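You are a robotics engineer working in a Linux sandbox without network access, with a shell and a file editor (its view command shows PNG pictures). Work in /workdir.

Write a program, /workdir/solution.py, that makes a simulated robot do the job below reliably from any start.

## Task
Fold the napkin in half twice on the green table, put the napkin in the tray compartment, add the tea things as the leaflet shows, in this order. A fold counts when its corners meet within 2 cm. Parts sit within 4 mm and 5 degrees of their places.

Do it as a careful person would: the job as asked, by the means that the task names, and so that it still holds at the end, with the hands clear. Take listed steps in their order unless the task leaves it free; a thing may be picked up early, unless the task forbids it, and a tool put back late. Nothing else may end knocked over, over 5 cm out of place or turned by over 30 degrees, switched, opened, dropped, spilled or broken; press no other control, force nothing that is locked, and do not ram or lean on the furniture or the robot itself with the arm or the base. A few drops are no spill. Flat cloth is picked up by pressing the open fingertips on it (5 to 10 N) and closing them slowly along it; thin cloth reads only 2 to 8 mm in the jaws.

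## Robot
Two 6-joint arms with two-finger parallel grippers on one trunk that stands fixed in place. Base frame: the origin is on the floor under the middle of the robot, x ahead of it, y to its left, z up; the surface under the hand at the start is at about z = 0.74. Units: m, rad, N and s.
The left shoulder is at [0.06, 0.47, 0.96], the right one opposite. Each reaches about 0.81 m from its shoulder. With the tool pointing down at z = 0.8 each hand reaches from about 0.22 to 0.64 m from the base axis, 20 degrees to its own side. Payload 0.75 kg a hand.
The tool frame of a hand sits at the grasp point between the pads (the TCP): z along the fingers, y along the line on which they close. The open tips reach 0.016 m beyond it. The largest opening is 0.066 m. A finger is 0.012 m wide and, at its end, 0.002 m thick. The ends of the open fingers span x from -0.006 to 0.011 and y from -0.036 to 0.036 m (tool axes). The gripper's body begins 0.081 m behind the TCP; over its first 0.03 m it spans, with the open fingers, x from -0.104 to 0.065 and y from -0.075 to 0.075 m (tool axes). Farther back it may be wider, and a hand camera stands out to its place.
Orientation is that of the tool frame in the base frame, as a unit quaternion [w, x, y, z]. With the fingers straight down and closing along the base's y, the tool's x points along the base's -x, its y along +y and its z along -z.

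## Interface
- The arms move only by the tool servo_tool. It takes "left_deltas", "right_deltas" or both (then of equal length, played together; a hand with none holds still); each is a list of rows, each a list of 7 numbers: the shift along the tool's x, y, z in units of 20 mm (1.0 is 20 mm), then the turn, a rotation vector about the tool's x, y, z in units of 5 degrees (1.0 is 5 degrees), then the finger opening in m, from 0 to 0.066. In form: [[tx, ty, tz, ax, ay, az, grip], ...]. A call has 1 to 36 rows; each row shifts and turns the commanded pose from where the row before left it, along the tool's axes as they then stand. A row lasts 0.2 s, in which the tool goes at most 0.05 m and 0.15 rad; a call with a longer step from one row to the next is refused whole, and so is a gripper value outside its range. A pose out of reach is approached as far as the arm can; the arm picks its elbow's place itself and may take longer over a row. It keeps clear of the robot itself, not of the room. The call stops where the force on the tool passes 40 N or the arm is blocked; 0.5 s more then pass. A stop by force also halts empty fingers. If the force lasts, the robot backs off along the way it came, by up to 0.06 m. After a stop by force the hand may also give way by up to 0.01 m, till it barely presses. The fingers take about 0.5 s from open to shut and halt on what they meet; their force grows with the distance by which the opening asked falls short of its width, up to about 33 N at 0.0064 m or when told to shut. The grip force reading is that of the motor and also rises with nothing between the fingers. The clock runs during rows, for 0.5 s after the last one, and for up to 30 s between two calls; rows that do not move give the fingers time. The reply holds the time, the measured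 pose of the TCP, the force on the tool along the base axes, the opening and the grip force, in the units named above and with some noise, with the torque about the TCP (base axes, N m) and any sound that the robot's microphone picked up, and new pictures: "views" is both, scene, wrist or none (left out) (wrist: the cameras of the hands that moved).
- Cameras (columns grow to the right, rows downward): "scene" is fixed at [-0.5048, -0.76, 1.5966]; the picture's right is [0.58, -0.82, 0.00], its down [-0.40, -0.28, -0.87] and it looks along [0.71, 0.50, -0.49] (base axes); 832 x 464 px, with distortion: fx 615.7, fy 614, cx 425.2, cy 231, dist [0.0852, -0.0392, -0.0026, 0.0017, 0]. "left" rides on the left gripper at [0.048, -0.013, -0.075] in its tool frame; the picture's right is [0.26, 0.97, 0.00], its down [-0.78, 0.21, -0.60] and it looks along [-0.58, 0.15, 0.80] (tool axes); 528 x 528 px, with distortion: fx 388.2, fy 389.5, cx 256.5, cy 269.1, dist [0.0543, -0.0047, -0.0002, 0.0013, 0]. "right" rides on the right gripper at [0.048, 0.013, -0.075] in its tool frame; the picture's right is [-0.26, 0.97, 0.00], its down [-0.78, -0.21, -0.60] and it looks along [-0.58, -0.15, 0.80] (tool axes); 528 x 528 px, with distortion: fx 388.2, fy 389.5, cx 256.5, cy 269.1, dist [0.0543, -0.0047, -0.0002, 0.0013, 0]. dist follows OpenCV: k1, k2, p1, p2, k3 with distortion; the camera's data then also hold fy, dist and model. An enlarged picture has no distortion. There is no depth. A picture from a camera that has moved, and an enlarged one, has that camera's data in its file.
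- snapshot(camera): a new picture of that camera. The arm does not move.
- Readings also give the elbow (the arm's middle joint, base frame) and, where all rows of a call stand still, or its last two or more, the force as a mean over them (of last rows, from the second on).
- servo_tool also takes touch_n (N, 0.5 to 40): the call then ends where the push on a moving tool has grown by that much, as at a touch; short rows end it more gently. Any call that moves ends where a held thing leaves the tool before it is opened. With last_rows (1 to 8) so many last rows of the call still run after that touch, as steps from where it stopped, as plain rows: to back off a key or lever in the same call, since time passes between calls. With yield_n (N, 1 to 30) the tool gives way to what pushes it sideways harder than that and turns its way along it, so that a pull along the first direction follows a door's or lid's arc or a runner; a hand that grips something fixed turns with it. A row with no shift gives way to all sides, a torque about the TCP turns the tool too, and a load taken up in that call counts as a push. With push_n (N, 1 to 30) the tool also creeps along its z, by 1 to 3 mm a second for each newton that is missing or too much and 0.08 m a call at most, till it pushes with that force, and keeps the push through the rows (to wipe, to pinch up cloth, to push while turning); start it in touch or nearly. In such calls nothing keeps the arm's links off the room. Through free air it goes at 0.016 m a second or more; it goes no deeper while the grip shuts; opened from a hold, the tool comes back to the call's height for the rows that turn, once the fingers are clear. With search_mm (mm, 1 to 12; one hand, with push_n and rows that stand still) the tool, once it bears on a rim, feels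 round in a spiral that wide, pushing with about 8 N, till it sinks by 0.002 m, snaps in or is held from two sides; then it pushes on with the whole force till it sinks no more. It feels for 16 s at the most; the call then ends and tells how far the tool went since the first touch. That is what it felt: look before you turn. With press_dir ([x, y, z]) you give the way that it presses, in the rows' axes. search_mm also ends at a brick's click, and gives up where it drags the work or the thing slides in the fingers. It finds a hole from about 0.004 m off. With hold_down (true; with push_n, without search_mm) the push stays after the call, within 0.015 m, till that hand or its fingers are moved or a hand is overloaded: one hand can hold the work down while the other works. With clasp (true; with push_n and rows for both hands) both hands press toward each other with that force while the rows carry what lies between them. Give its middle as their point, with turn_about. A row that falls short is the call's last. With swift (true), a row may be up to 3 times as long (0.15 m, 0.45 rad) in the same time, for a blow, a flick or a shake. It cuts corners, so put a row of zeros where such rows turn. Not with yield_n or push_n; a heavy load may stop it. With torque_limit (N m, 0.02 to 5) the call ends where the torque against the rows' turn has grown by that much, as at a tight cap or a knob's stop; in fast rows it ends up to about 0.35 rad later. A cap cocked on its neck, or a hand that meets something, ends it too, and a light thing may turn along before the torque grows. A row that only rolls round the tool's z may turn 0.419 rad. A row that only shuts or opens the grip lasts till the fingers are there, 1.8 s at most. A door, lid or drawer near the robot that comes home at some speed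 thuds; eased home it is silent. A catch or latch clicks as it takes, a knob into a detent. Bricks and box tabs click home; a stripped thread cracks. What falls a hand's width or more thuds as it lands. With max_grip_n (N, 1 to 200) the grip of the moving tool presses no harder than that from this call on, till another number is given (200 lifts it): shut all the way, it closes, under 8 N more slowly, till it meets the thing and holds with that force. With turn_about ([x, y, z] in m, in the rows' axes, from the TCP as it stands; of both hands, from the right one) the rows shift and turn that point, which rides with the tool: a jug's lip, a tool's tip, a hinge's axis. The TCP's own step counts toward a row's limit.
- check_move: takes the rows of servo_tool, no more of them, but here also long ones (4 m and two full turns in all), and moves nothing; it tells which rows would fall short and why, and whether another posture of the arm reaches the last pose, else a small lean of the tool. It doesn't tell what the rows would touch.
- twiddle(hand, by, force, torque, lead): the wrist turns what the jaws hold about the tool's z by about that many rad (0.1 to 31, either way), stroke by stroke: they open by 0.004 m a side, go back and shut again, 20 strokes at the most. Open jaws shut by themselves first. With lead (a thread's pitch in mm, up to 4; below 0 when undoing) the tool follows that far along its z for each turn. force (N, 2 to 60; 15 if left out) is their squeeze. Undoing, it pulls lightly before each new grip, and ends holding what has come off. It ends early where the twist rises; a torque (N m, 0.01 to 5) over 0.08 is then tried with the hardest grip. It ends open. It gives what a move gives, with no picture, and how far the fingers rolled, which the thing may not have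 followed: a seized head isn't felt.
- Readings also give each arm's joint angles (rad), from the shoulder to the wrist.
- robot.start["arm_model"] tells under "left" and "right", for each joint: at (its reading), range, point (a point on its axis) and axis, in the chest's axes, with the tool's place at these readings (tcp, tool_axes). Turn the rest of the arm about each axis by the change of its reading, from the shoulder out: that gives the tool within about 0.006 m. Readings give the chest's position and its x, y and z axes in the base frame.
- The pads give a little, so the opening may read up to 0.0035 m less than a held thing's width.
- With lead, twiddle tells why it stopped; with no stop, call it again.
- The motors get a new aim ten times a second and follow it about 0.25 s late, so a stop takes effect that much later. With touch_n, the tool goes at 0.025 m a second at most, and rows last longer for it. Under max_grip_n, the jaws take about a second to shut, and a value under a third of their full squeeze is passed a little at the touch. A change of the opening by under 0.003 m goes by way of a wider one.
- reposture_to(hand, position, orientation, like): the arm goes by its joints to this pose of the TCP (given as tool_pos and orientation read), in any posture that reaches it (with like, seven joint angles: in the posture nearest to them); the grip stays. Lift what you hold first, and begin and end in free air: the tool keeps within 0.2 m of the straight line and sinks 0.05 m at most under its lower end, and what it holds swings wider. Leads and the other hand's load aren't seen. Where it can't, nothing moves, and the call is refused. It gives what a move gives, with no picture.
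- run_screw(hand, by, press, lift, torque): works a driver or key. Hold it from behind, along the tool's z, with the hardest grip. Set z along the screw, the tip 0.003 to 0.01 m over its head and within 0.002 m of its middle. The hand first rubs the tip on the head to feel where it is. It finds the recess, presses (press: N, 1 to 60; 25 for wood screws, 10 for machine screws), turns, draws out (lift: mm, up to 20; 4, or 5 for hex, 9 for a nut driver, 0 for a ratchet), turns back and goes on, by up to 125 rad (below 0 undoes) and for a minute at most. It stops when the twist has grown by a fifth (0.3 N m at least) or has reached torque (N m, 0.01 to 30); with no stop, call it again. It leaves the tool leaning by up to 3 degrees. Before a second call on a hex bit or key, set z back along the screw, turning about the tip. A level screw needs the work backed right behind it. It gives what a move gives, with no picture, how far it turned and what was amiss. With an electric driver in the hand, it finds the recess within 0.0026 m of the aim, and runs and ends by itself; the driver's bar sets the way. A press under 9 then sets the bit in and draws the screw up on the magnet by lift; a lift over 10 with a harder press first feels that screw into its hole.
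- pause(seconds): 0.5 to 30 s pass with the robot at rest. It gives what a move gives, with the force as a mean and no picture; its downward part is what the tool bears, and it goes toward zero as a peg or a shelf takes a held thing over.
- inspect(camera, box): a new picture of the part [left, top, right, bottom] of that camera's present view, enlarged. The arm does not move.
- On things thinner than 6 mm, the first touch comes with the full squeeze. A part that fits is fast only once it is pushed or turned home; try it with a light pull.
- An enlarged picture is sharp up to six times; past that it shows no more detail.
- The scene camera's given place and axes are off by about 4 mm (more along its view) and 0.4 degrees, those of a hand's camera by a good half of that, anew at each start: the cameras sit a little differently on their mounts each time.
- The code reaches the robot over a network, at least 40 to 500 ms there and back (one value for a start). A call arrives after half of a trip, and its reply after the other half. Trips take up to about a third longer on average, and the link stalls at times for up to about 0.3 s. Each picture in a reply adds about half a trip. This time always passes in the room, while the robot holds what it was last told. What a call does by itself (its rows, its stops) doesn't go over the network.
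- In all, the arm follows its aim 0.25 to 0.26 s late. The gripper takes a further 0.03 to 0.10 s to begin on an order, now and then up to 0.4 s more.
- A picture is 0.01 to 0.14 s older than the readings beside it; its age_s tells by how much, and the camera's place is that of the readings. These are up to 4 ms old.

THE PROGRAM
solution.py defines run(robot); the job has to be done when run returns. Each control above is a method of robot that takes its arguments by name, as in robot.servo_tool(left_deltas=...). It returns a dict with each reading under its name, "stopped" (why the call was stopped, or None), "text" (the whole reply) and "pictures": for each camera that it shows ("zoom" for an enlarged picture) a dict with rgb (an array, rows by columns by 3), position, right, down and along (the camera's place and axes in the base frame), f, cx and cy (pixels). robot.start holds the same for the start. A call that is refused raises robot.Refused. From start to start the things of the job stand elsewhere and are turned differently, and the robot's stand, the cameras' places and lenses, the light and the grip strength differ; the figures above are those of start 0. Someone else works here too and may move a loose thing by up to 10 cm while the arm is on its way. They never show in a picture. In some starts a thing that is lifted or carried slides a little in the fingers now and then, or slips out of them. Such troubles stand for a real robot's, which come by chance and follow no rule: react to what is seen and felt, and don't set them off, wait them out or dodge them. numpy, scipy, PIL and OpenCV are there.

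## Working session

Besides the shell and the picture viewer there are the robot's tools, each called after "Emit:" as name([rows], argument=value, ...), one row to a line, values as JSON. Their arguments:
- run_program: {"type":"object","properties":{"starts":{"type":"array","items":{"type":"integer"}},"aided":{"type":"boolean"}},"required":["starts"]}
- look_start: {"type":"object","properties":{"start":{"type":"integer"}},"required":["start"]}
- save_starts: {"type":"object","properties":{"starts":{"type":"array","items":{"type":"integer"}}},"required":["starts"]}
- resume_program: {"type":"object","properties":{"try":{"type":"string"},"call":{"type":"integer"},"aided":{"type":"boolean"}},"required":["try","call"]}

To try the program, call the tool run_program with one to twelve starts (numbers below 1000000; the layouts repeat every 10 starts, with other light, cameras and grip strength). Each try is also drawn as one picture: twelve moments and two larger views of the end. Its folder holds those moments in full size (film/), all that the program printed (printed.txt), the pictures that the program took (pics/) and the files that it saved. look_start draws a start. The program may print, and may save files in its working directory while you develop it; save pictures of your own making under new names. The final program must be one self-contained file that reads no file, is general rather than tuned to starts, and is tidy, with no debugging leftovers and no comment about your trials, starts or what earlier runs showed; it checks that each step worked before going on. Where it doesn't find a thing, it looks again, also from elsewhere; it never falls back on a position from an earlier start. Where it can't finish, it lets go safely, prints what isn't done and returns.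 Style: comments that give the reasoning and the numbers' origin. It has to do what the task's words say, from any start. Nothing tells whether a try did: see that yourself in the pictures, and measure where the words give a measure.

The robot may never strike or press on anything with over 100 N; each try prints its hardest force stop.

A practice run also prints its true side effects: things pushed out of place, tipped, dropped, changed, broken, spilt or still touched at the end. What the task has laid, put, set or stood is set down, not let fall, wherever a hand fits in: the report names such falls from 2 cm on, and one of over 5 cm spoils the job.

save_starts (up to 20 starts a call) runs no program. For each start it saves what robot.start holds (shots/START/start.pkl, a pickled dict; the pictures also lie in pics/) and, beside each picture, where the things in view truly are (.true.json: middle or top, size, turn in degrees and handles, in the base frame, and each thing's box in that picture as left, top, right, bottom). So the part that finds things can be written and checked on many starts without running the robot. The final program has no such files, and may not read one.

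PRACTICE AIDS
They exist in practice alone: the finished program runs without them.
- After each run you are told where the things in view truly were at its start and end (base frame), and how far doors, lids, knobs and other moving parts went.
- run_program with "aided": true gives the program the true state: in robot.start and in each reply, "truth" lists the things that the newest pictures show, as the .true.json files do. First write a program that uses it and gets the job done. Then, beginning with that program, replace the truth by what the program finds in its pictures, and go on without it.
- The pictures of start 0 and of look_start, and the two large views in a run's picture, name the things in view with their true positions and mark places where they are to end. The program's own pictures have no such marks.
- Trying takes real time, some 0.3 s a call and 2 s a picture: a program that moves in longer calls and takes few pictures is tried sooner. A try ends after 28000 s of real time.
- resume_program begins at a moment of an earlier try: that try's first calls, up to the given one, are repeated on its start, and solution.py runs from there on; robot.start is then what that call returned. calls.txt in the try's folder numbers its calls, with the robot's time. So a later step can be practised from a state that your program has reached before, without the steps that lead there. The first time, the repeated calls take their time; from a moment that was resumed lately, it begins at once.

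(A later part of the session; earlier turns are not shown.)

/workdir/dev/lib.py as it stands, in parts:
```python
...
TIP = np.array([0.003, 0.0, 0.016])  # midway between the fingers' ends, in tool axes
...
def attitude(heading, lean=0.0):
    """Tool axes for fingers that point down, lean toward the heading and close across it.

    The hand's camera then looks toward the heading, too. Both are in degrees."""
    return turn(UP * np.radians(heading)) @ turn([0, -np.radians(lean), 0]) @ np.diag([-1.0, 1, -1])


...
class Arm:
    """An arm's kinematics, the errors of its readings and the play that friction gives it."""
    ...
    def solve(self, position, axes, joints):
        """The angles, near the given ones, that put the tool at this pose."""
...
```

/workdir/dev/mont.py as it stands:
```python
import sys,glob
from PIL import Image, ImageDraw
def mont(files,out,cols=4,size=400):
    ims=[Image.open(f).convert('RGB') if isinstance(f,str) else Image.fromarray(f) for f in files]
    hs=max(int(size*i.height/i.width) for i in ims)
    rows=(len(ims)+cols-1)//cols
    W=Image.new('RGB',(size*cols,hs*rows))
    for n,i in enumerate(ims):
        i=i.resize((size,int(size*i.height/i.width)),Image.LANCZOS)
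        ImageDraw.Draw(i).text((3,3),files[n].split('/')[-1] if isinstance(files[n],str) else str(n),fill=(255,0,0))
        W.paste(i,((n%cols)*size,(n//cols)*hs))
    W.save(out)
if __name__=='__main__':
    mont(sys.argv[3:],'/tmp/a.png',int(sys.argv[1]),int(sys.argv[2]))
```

```bash
cd /workdir; cat > dev/last.sh <<'E'
#!/bin/bash
cd /workdir; d=$(ls -d runs/* | tail -1); echo $d; cut -c1-230 $d/log.txt; python3 dev/mont.py ${1:-3} ${2:-550} $(ls $d/s[0-9]*.png); ls $d/h[0-9]*.png >/dev/null 2>&1 && python3 -c "
import sys,glob;sys.path.insert(0,'dev');from mont import mont;mont(sorted(glob.glob('$d/h[0-9]*.png')),'/tmp/b.png',4,400)"; true
E
chmod +x dev/last.sh; dev/last.sh 2 800
```

```text
runs/008_start1
[0 25s] [18, None]
[0 25s] AttributeError: 'NoneType' object has no attribute 'radians'

The above exception was the direct cause of the following exception:

Traceback (most recent call last):
  File "solution.py", line 646, in run
    try: main(REC)
         ~~~~^^^^^
  File "solution.py", line 664, in main
    A={a:attitude(hd,lean[a]) for a in P}
         ~~~~~~~~^^^^^^^^^^^^
  File "solution.py", line 54, in attitude
    return turn(UP * np.radians(heading)) @ turn([0, -np.radians(lean), 0]) @ np.diag([-1.0, 1, -1])
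                                                      ~~~~~~~~~~^^^^^^
TypeError: loop of ufunc does not support argument 0 of type NoneType which has no callable radians method

[0 25s] real time 0.028868913650512695 cpu 0.21522123ls: cannot access 'runs/008_start1/s[0-9]*.png': No such file or directory
Traceback (most recent call last):
  File "/workdir/dev/mont.py", line 14, in <module>
    mont(sys.argv[3:],'/tmp/a.png',int(sys.argv[1]),int(sys.argv[2]))
    ~~~~^^^^^^^^^^^^^^^^^^^^^^^^^^^^^^^^^^^^^^^^^^^^^^^^^^^^^^^^^^^^^
  File "/workdir/dev/mont.py", line 5, in mont
    hs=max(int(size*i.height/i.width) for i in ims)
ValueError: max() iterable argument is empty
```

View /tmp/a.png

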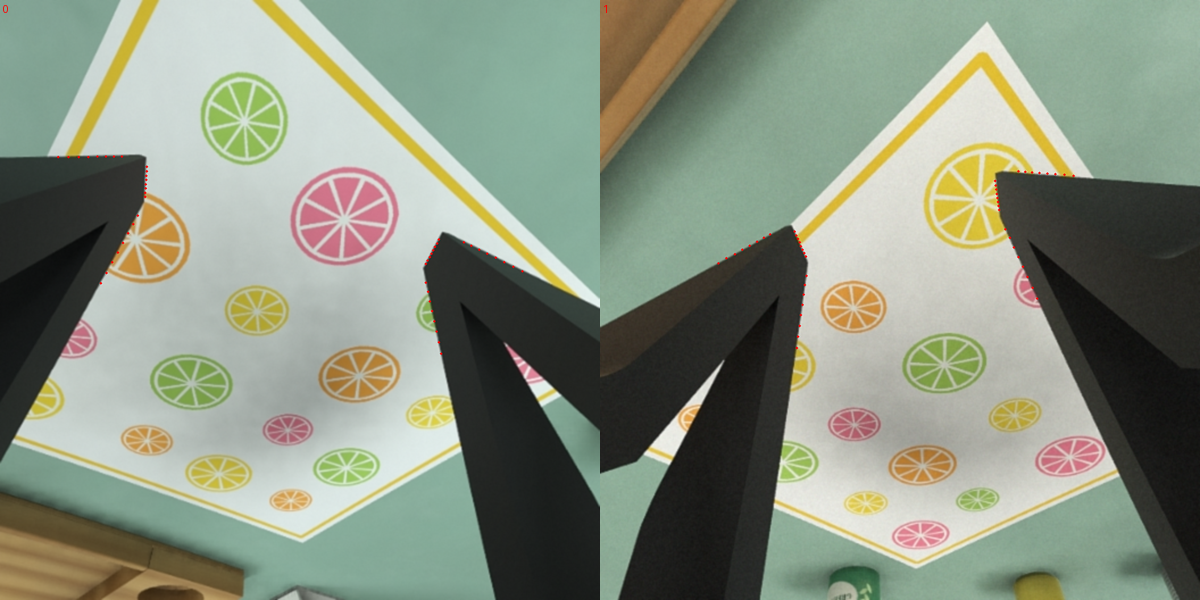

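View /tmp/b.png

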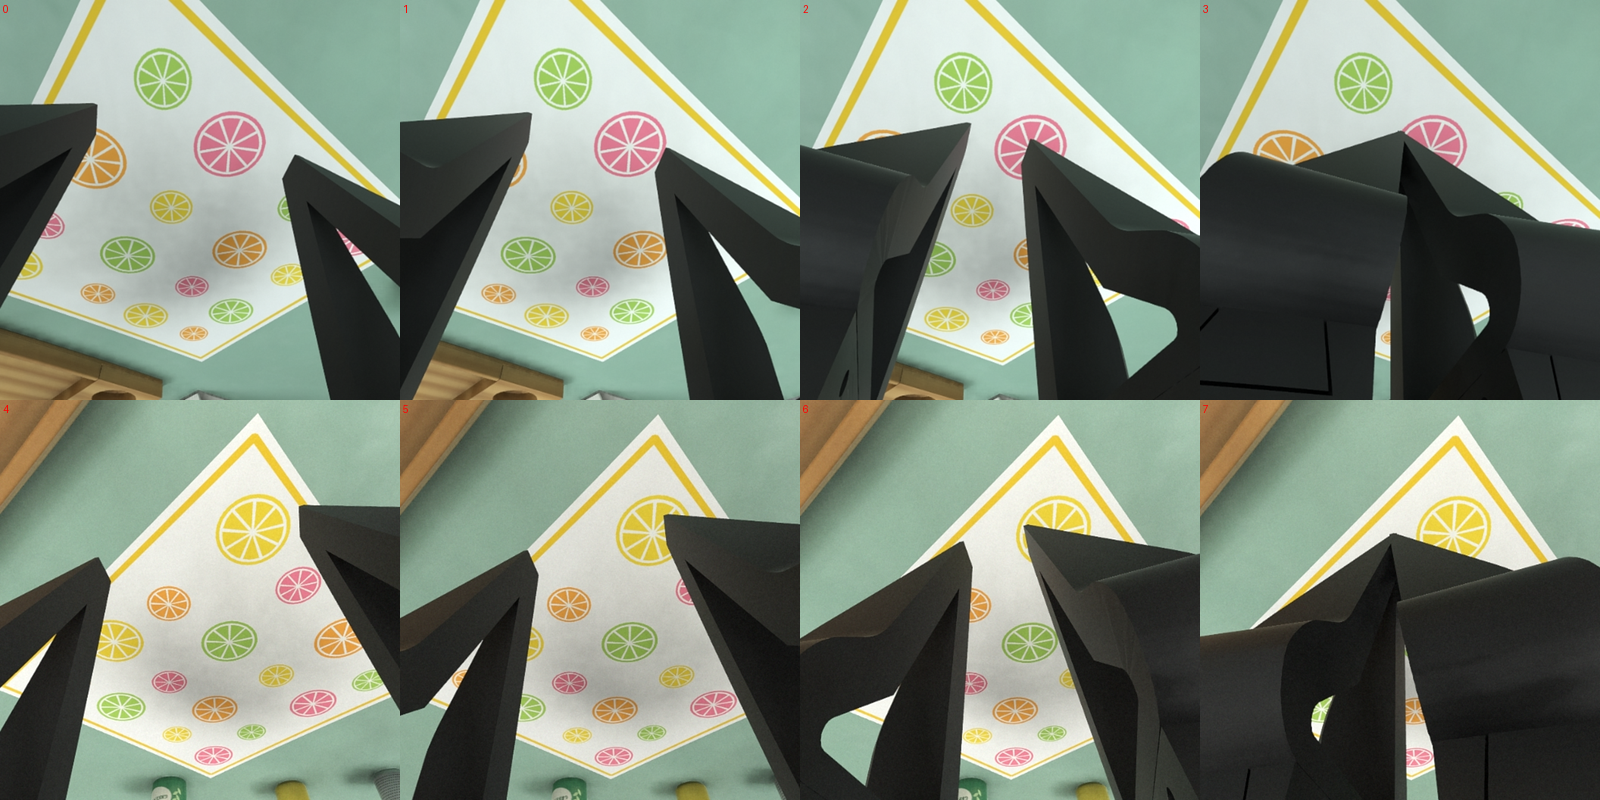

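```bash
cd /workdir; cat > /tmp/t.py <<'E'
import sys,pickle; sys.path.insert(0,'/workdir/dev')
from lib import *
a=Arm('right',pickle.load(open('shots/0/start.pkl','rb')))
for z in (0.73,0.78,0.85):
  for lean in (0,15,30,45,60,75):
    o=''
    for lim in (1.05,1.12,1.18,1.22):
        q=np.array([0,0.6,1.3,0,1.3,0.]); best=0
        for r in np.arange(0.5,0.82,0.002):
            R=attitude(0,lean)
            try: q=a.solve(np.array([0.06+r,-0.47,z])-R@TIP,R,q)
            except Trouble: break
            if q[1]<lim: best=r;qq=q
        o+=' | %.3f q3 %.2f q5 %.2f'%(best,qq[2],qq[4])
    print(z,lean,o)
E
python3 /tmp/t.py
```

```text
0.73 0  | 0.564 q3 0.91 q5 1.18 | 0.578 q3 0.77 q5 1.26 | 0.586 q3 0.67 q5 1.31 | 0.592 q3 0.57 q5 1.36
0.73 15  | 0.618 q3 0.93 q5 0.90 | 0.632 q3 0.79 q5 0.97 | 0.642 q3 0.66 q5 1.04 | 0.646 q3 0.60 q5 1.07
0.73 30  | 0.660 q3 1.01 q5 0.56 | 0.676 q3 0.86 q5 0.64 | 0.686 q3 0.76 q5 0.69 | 0.692 q3 0.68 q5 0.73
0.73 45  | 0.684 q3 1.14 q5 0.17 | 0.704 q3 0.99 q5 0.25 | 0.718 q3 0.86 q5 0.32 | 0.726 q3 0.78 q5 0.36
0.73 60  | 0.682 q3 1.33 q5 -0.29 | 0.706 q3 1.18 q5 -0.20 | 0.726 q3 1.03 q5 -0.12 | 0.736 q3 0.95 q5 -0.07
0.73 75  | 0.630 q3 1.63 q5 -0.85 | 0.670 q3 1.44 q5 -0.72 | 0.698 q3 1.28 q5 -0.62 | 0.714 q3 1.18 q5 -0.56
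0.78 0  | 0.580 q3 0.73 q5 1.36 | 0.590 q3 0.59 q5 1.43 | 0.596 q3 0.47 q5 1.49 | 0.598 q3 0.42 q5 1.52
0.78 15  | 0.634 q3 0.76 q5 1.07 | 0.644 q3 0.63 q5 1.14 | 0.650 q3 0.52 q5 1.19 | 0.654 q3 0.43 q5 1.24
0.78 30  | 0.680 q3 0.84 q5 0.74 | 0.692 q3 0.70 q5 0.81 | 0.700 q3 0.58 q5 0.87 | 0.704 q3 0.50 q5 0.91
0.78 45  | 0.712 q3 0.96 q5 0.36 | 0.728 q3 0.80 q5 0.44 | 0.738 q3 0.68 q5 0.50 | 0.742 q3 0.62 q5 0.53
0.78 60  | 0.724 q3 1.11 q5 -0.07 | 0.738 q3 1.00 q5 -0.01 | 0.738 q3 1.00 q5 -0.01 | 0.738 q3 1.00 q5 -0.01
0.78 75  | 0.702 q3 1.34 q5 -0.56 | 0.728 q3 1.18 q5 -0.46 | 0.746 q3 1.05 q5 -0.39 | 0.758 q3 0.95 q5 -0.33
0.85 0  | 0.586 q3 0.51 q5 1.59 | 0.590 q3 0.41 q5 1.64 | 0.592 q3 0.34 q5 1.68 | 0.592 q3 0.34 q5 1.68
0.85 15  | 0.642 q3 0.53 q5 1.31 | 0.648 q3 0.38 q5 1.38 | 0.650 q3 0.29 q5 1.43 | 0.650 q3 0.29 q5 1.43
0.85 30  | 0.694 q3 0.59 q5 0.98 | 0.700 q3 0.48 q5 1.04 | 0.704 q3 0.36 q5 1.10 | 0.704 q3 0.36 q5 1.10
0.85 45  | 0.526 q3 1.99 q5 -0.00 | 0.526 q3 1.99 q5 -0.00 | 0.526 q3 1.99 q5 -0.00 | 0.526 q3 1.99 q5 -0.00
0.85 60  | 0.758 q3 0.86 q5 0.19 | 0.770 q3 0.73 q5 0.26 | 0.778 q3 0.61 q5 0.31 | 0.782 q3 0.54 q5 0.35
0.85 75  | 0.756 q3 1.05 q5 -0.26 | 0.774 q3 0.90 q5 -0.18 | 0.786 q3 0.77 q5 -0.12 | 0.792 q3 0.70 q5 -0.08
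```

```bash
cd /workdir && ls dev dev/src runs | head -80 && cat dev/src/a_geom.py
```

```text
dev:
M.npy
cal.py
cl.py
dbg.py
e1.py
e2.py
e3.py
e4.py
e5.py
e6.py
fit.py
last.sh
lib.py
lib0.py
mk.sh
mont.py
src
tp.pkl
truepose.py

dev/src:
a_geom.py
b_arm.py
c_calib.py

runs:
002_start8
003_start0
003_start1
003_start2
004_start0
005_start0
005_start1
005_start2
006_start0
006_start8
007_start1
008_start1
import cv2
import numpy as np

UP = np.array([0.0, 0.0, 1.0])
OPEN = 0.066                     # the largest opening of the jaws
TIP = np.array([0.003, 0.0, 0.016])  # midway between the fingers' ends, in tool axes
SIDE = {"left": 1.0, "right": -1.0}


class Trouble(Exception):
    """A step could not be done; the text says which and why."""


# ---------------------------------------------------------------- geometry

def norm(v):
    return float(np.linalg.norm(v))


def unit(v):
    return v / np.maximum(np.linalg.norm(v, axis=-1, keepdims=True), 1e-12)


def turn(vector):
    """The rotation matrix of a rotation vector."""
    return cv2.Rodrigues(np.asarray(vector, float))[0]


def turn_of(matrix):
    """The rotation vector of a rotation matrix."""
    return cv2.Rodrigues(np.ascontiguousarray(matrix))[0].ravel()


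def along(degrees):
    return np.array([np.cos(np.radians(degrees)), np.sin(np.radians(degrees)), 0.0])


def bearing(v):
    return float(np.degrees(np.arctan2(v[1], v[0])))


def wrap(degrees, period=360.0):
    return (degrees + period / 2) % period - period / 2


def at_height(point, z):
    return np.array([point[0], point[1], z], float)


def attitude(heading, lean=0.0):
    """Tool axes for fingers that point down, lean toward the heading and close across it.

    The hand's camera then looks toward the heading, too. Both are in degrees."""
    return turn(UP * np.radians(heading)) @ turn([0, -np.radians(lean), 0]) @ np.diag([-1.0, 1, -1])


def best_fit(misfit, x, tolerance, rounds=6, prior=None, spread=None):
    """Gauss-Newton fit in which misfits far beyond the tolerance count ever less.

    The parameters are drawn toward prior (the first guess if left out) by their spread."""
    x = np.array(x, float)
    prior = x.copy() if prior is None else prior
    pull = np.ones(len(x)) if spread is None else np.asarray(spread, float) ** -2.0
    for _ in range(rounds):
        now = misfit(x)
        slopes = np.array([(misfit(x + step) - now) / 1e-5 for step in 1e-5 * np.eye(len(x))])
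        weights = 1 / (1 + (now / max(tolerance, 1.5 * np.median(np.abs(now)))) ** 2)
        x -= np.linalg.solve(slopes * weights @ slopes.T + np.diag(pull),
                             slopes * weights @ now + pull * (x - prior))
    return x


class Grid:
    """A level raster on which pictures are laid out as if seen from straight above."""

    def __init__(self, middle, half, step):
        self.step, self.size = step, int(round(2 * half / step)) + 1
        self.origin = np.asarray(middle, float) - [half, half, 0]

    def point(self, cell):
        cell = np.asarray(cell, float)
        return self.origin + self.step * np.concatenate([cell, 0 * cell[..., :1]], -1)

    def cell(self, point):
        return (np.asarray(point)[..., :2] - self.origin[:2]) / self.step

    def points(self):
        return self.point(np.stack(np.meshgrid(*[np.arange(self.size)] * 2), -1))

    def disc(self, diameter):
        size = int(diameter / self.step) | 1
        return cv2.getStructuringElement(cv2.MORPH_ELLIPSE, (size, size))


class View:
    """A picture, its lens, and its camera's pose both as read and as corrected."""

    def __init__(self, camera, picture):
        self.camera = camera
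        self.rgb = np.asarray(picture["rgb"], np.float32)
        self.focal = np.array([picture["f"], picture.get("fy", picture["f"])], float)
        self.centre = np.array([picture["cx"], picture["cy"]], float)
        self.dist = np.array(picture.get("dist", np.zeros(5)), float)
        u, _, v = np.linalg.svd(np.array([picture[k] for k in ("right", "down", "along")], float).T)
        self.read = (np.array(picture["position"], float), u @ v)
        self.place, self.axes = self.read
        self.joints = None       # of the arm that carries the camera
        self.clear = np.ones(self.rgb.shape[:2], np.float32)  # 0 where the robot hides the view

    def project(self, points, pose=None):
        place, axes = pose or (self.place, self.axes)
        c = (np.asarray(points, float) - place) @ axes
        x, y = (c[..., k] / np.maximum(c[..., 2], 1e-3) for k in (0, 1))
        k1, k2, p1, p2, k3 = self.dist
        r2 = np.minimum(x * x + y * y, 1.5)  # the lens formula only holds inside the picture
        radial = 1 + r2 * (k1 + r2 * (k2 + r2 * k3))
        xc, yc = np.clip(x, -1.3, 1.3), np.clip(y, -1.3, 1.3)
        u = x * radial + 2 * p1 * xc * yc + p2 * (r2 + 2 * xc * xc)
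        v = y * radial + 2 * p2 * xc * yc + p1 * (r2 + 2 * yc * yc)
        return np.stack([u, v], -1) * self.focal + self.centre

    def sample(self, pixels, image=None):
        """The image's values at a 2-d array of pixels; 0 outside the picture."""
        pixels = np.clip(pixels, -9999, 9999).astype(np.float32)
        return cv2.remap(self.rgb if image is None else image, pixels, None, cv2.INTER_LINEAR)

    def from_above(self, grid):
        """The picture laid out on the grid, and which cells it really shows."""
        pixels = self.project(grid.points())
        return self.sample(pixels), self.sample(pixels, self.clear) > 0.99

    def normals(self, points, tangents, pose=None):
        """Pixels of outline points, and the directions across the outline there."""
        pixels = self.project(points, pose)
        run = unit(self.project(points + 1e-4 * unit(tangents), pose) - pixels)
        return pixels, np.stack([-run[..., 1], run[..., 0]], -1)
```

```bash
cd /workdir && cat dev/src/b_arm.py
```

```text
# ---------------------------------------------------------------- one arm

class Arm:
    """An arm's kinematics, the errors of its readings and the play that friction gives it."""

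    JOINTS = [0, 1, 3, 4, 5, 6]  # of the seven angles that are read, the third is always 0
    # Likely sizes of the errors, after the robot's description: six joint zeros (rad), sag of
    # four joints (rad per m of lever), and the camera's shift (m) and turn (rad) on its mount.
    SPREAD = np.r_[0.02, 0.015, 0.015, 0.05, 0.04, 0.06, [0.02] * 4, [0.003] * 3, [0.005] * 3]

    def __init__(self, name, start):
        self.name = name
        model = start["arm_model"][name]
        chest = np.round(start["chest position"], 3)  # the trunk stands upright and still
        self.zero = np.array(model["at"])[self.JOINTS]
        self.limits = np.array(model["range"])[self.JOINTS]
        self.pivots = np.array(model["point"])[self.JOINTS] + chest
        self.hinges = unit(np.array(model["axis"])[self.JOINTS])
        self.tcp = np.array(model["tcp"]) + chest
        u, _, v = np.linalg.svd(np.array(model["tool_axes"]).T)
        self.tool_axes = u @ v
        self.shoulder = self.pivots[1]
        self.errors = np.zeros(len(self.SPREAD))
        self.update(start)
        self.grip = OPEN if self.width > 0.06 else self.width
        self.restart(*self.chain(self.joints - self.droop(self.joints))[:2])

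    def update(self, reply):
        self.width = float(reply[self.name + "_grip_width"])
        self.force = np.array(reply[self.name + "_force"], float)
        # The angles are rounded to 1 mrad, the position to 0.1 mm, so the latter refines them.
        joints = np.array(reply[self.name + "_joint angles"], float)[self.JOINTS]
        position, _, jacobian = self.chain(joints)
        self.joints = joints + np.linalg.pinv(jacobian[:3]) @ (reply[self.name + "_tool_pos"] - position)

    def chain(self, joints):
        """The tool's position, axes and Jacobian at these angles."""
        rotation, shift, hinges, pivots = np.eye(3), np.zeros(3), [], []
        for hinge, pivot, angle in zip(self.hinges, self.pivots, joints - self.zero):
            hinges.append(rotation @ hinge)
            pivots.append(rotation @ pivot + shift)
            step = turn(hinge * angle)
            shift = shift + rotation @ (pivot - step @ pivot)
            rotation = rotation @ step
        position = rotation @ self.tcp + shift
        jacobian = np.hstack([np.cross(hinges, position - np.array(pivots)), hinges]).T
        return position, rotation @ self.tool_axes, jacobian

    def solve(self, position, axes, joints):
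        """The angles, near the given ones, that put the tool at this pose."""
        for _ in range(60):
            p, r, jacobian = self.chain(joints)
            miss = np.r_[position - p, turn_of(axes @ r.T)]
            if norm(miss) < 3e-5:
                return joints
            step = np.linalg.solve(jacobian.T @ jacobian + 1e-6 * np.eye(6), jacobian.T @ miss)
            joints = joints + step * min(1.0, 0.4 / norm(step))
        raise Trouble(f"the {self.name} hand can't reach {np.round(position, 3)}")

    def misread(self, joints, errors=None):
        """By how much the true angles exceed these readings."""
        errors = self.errors if errors is None else errors
        return errors[:6] - np.r_[0, errors[6:10], 0] * self.chain(joints)[2][2]

    def pose(self, joints=None, errors=None):
        """Where the tool truly is."""
        joints = self.joints if joints is None else joints
        return self.chain(joints + self.misread(joints, errors))[:2]

    def mount(self, view, errors=None):
        """The camera's true place and axes in the tool's frame."""
        errors = self.errors if errors is None else errors
        p, r, _ = self.chain(view.joints)
        return r.T @ (view.read[0] - p) + errors[10:13], turn(errors[13:]) @ r.T @ view.read[1]

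    def camera_pose(self, view, errors=None):
        p, r = self.pose(view.joints, errors)
        place, axes = self.mount(view, errors)
        return p + r @ place, r @ axes

    def outward(self, point):
        """The heading from the shoulder to this point."""
        return bearing(np.asarray(point)[:2] - self.shoulder[:2])

    def reaches(self, position, axes):
        """Whether the pose is reached 0.1 rad off the joints' ends and with a bent elbow."""
        wrist = position - 0.2 * axes[:, 2]  # the wrist's centre is 0.2 m behind the TCP
        if not 0.17 < norm(wrist - self.shoulder) < 0.582:  # 0.606 m with the arm stretched
            return False
        seed = np.array([0, 0.6, 1.3, 0, 1.3, 0.0])
        seed[0] = self.hinges[0, 2] * np.radians(self.outward(wrist))
        seed[5] = self.hinges[0, 2] * np.radians(wrap(self.outward(wrist) + 90 - bearing(axes[:, 1])))
        try:
            joints = self.solve(position, axes, seed)
        except Trouble:
            return False
        joints = joints - self.misread(joints)
        inside = (joints > self.limits[:, 0] + 0.1) & (joints < self.limits[:, 1] - 0.1)
        return bool(inside.all() and joints[4] > 0.25)  # a straight wrist is singular

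    def least_lean(self, points, heading, offset=TIP):
        """The smallest lean with which the tool's point at offset reaches all points, or None."""
        for lean in range(0, 66, 3):
            axes = attitude(heading, lean)
            if all(self.reaches(p - axes @ offset, axes) for p in points):
                return lean
        return None

    # A joint only starts to move once its command is ahead of it by its play, and the
    # shoulder also droops under the arm's weight. Both were measured by comparing commands
    # with readings all over the workspace; both grow with the shoulder's lever.

    def droop(self, joints):
        return np.array([0, 0.05 * abs(self.chain(joints)[2][2, 1]), 0, 0, 0, 0])

    def play(self, joints):
        """A sixth less than the measured play, so that corrections don't overshoot."""
        lever = min(abs(self.chain(joints)[2][2, 1]), 0.58)
        return np.array([0.0025, 0.004 + 0.028 * lever, 0.0062, 0.001, 0.003, 0.002])

    def restart(self, position, axes):
        """Take this as the commanded pose, with the joints anywhere in their play."""
        self.command = (position, axes)
        self.aim = self.solve(position, axes, self.joints)
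        self.ahead = np.zeros(6)
        self.settle()

    def settle(self):
        """At rest in free air: plan on from where the arm is, and allow for what it is off."""
        self.goal = self.joints
        self.bias = self.aim - self.goal + self.droop(self.goal) - self.ahead * self.play(self.goal)

    def command_for(self, position, axes):
        """The pose to command next, so that the tool truly gets to the given one."""
        misread = self.misread(self.goal)
        goal = self.solve(position, axes, self.goal + misread) - misread
        # The play is crossed within two encoder counts (3 mrad) of a joint's turning back.
        self.ahead = np.clip(self.ahead + (goal - self.goal) / 0.0015, -1, 1)
        self.goal = goal
        self.aim = goal + self.bias - self.droop(goal) + self.ahead * self.play(goal)
        return self.chain(self.aim)[:2]


def between(a, b, share):
    """The pose this share of the way from a to b."""
    return a[0] + share * (b[0] - a[0]), a[1] @ turn(share * turn_of(a[1].T @ b[1]))


def steps_between(a, b, shift, angle):
    return max(1, int(np.ceil(max(norm(b[0] - a[0]) / shift, norm(turn_of(a[1].T @ b[1])) / angle))))


# ---------------------------------------------------------------- the whole robot

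class Rig:
    """Moves the hands to true poses and takes pictures with true camera poses."""

    def __init__(self, robot):
        self.robot = robot
        self.left, self.right = Arm("left", robot.start), Arm("right", robot.start)
        self.arms = {"left": self.left, "right": self.right}
        self.scene_errors = np.zeros(6)
        self.scene = View("scene", robot.start["pictures"]["scene"])
        self.table = 0.74        # roughly, as told; the calibration measures it
        self.white = {}          # what white looks like to each camera

    def take(self, reply):
        for arm in self.arms.values():
            arm.update(reply)

    def move(self, paths, speed=0.15, grip=None, rest=0, free=True, **options):
        """Take hands through their lists of poses together; returns why it stopped, if it did.

        grip is the opening to reach by the end. free=False says that the hand ends up touching
        something: the lag is then a push, and must not be taken for an error to correct."""
        last = {arm: arm.pose(arm.goal) for arm in paths}
        plan = {arm: [arm.command] for arm in paths}
        before = {arm: (arm.goal, arm.ahead, arm.aim) for arm in paths}
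        try:
            for poses in zip(*paths.values()):
                goals = dict(zip(paths, poses))
                count = max(steps_between(last[a], goals[a], 0.2 * speed, 0.12) for a in paths)
                for k in range(1, count + 1):
                    ends = {a: a.command_for(*between(last[a], goals[a], k / count)) for a in paths}
                    # Crossing the play can make a step too long for one row (0.05 m, 0.15 rad).
                    parts = max(steps_between(plan[a][-1], ends[a], 0.049, 0.147) for a in paths)
                    for arm, commands in plan.items():
                        commands += [between(commands[-1], ends[arm], (j + 1) / parts) for j in range(parts)]
                last = goals
        except Trouble:
            for arm in paths:
                arm.goal, arm.ahead, arm.aim = before[arm]
            raise
        rows = {}
        for arm, commands in plan.items():
            grips = np.linspace(arm.grip, arm.grip if grip is None else grip, len(commands))
            rows[arm] = list(zip(commands, grips))[1:]
            rows[arm] += rows[arm][-1:] * rest
        stopped = self.play(rows, **options)
        if free and not stopped:
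            for arm in paths:
                arm.settle()
        return stopped

    def play(self, rows, **options):
        """Send rows of (commanded pose, opening), at most 36 in a call."""
        for first in range(0, len(next(iter(rows.values()))), 36):
            deltas, ways = {}, {}
            for arm in rows:
                ways[arm] = [arm.command]
                deltas[arm.name + "_deltas"] = []
                for (position, axes), grip in rows[arm][first:first + 36]:
                    p, r = arm.command
                    row = np.r_[r.T @ (position - p) / 0.02, np.degrees(turn_of(r.T @ axes)) / 5,
                                np.clip(grip, 0, OPEN)]
                    deltas[arm.name + "_deltas"].append(row.round(6).tolist())
                    arm.command, arm.grip = (position, axes), row[6]
                    ways[arm].append(arm.command)
            reply = self.robot.servo_tool(**deltas, **options)
            self.take(reply)
            if reply["stopped"]:
                # The command now lies on its way, as far along as the tool has got.
                for arm, way in ways.items():
                    p, r, _ = arm.chain(arm.joints)
                    near = [between(a, b, s) for a, b in zip(way, way[1:]) for s in np.linspace(0, 1, 11)]
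                    arm.restart(*min(near, key=lambda c: norm(c[0] - p) + 0.1 * norm(turn_of(r.T @ c[1]))))
                return reply["stopped"]
        return None

    def fingers(self, arms, opening, rows=1, rest=2, **options):
        """Bring the jaws to this opening over so many rows, with the arms' command unchanged."""
        return self.play({arm: [(arm.command, g) for g in
                                np.r_[np.linspace(arm.grip, opening, rows + 1)[1:], [opening] * rest]]
                          for arm in arms}, **options)

    def trim(self, goals, within=0.001, tries=4):
        """Repeat the move to a pose in free air until the readings say that the tool is there."""
        for _ in range(tries):
            off = {arm: [goal] for arm, goal in goals.items()
                   if norm((arm.pose()[0] - goal[0]) * [1, 1, 0.5]) > within}
            if not off or self.move(off, speed=0.02, rest=1):
                return

    def park(self, *arms):
        """Raise hands (both, if none is named) out of the way, in front of their shoulders."""
        self.move({arm: [(at_height(arm.shoulder + [0.24, 0, 0], self.table + 0.3), attitude(0))]
                   for arm in arms or self.arms.values()}, speed=0.2)

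    def locate(self, view):
        """Give a view its camera's true pose."""
        if view.camera == "scene":
            view.place = view.read[0] + self.scene_errors[:3]
            view.axes = turn(self.scene_errors[3:]) @ view.read[1]
        else:
            view.place, view.axes = self.arms[view.camera].camera_pose(view)

    def look(self, camera, around=None, half=0.2):
        """A new picture; the scene camera's is enlarged to the square round a point if given."""
        if camera == "scene" and around is not None:
            box = self.scene.project(around + half * np.array([[1, 1, 0], [1, -1, 0], [-1, -1, 0], [-1, 1, 0]]))
            size = np.array(self.scene.rgb.shape[1::-1])
            low = np.clip(box.min(0), 0, size - 60)
            high = np.clip(box.max(0), low + 60, size)
            reply = self.robot.inspect(camera=camera, box=[int(v) for v in (*low, *high)])
            view = View(camera, reply["pictures"]["zoom"])
        else:
            view = View(camera, self.robot.snapshot(camera=camera)["pictures"][camera])
        if camera in self.arms:
            view.joints = self.arms[camera].joints
        view.rgb /= self.white.get(camera, 1.0)
        self.locate(view)
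        self.mask_robot(view)
        return view

    def mask_robot(self, view):
        pass
```

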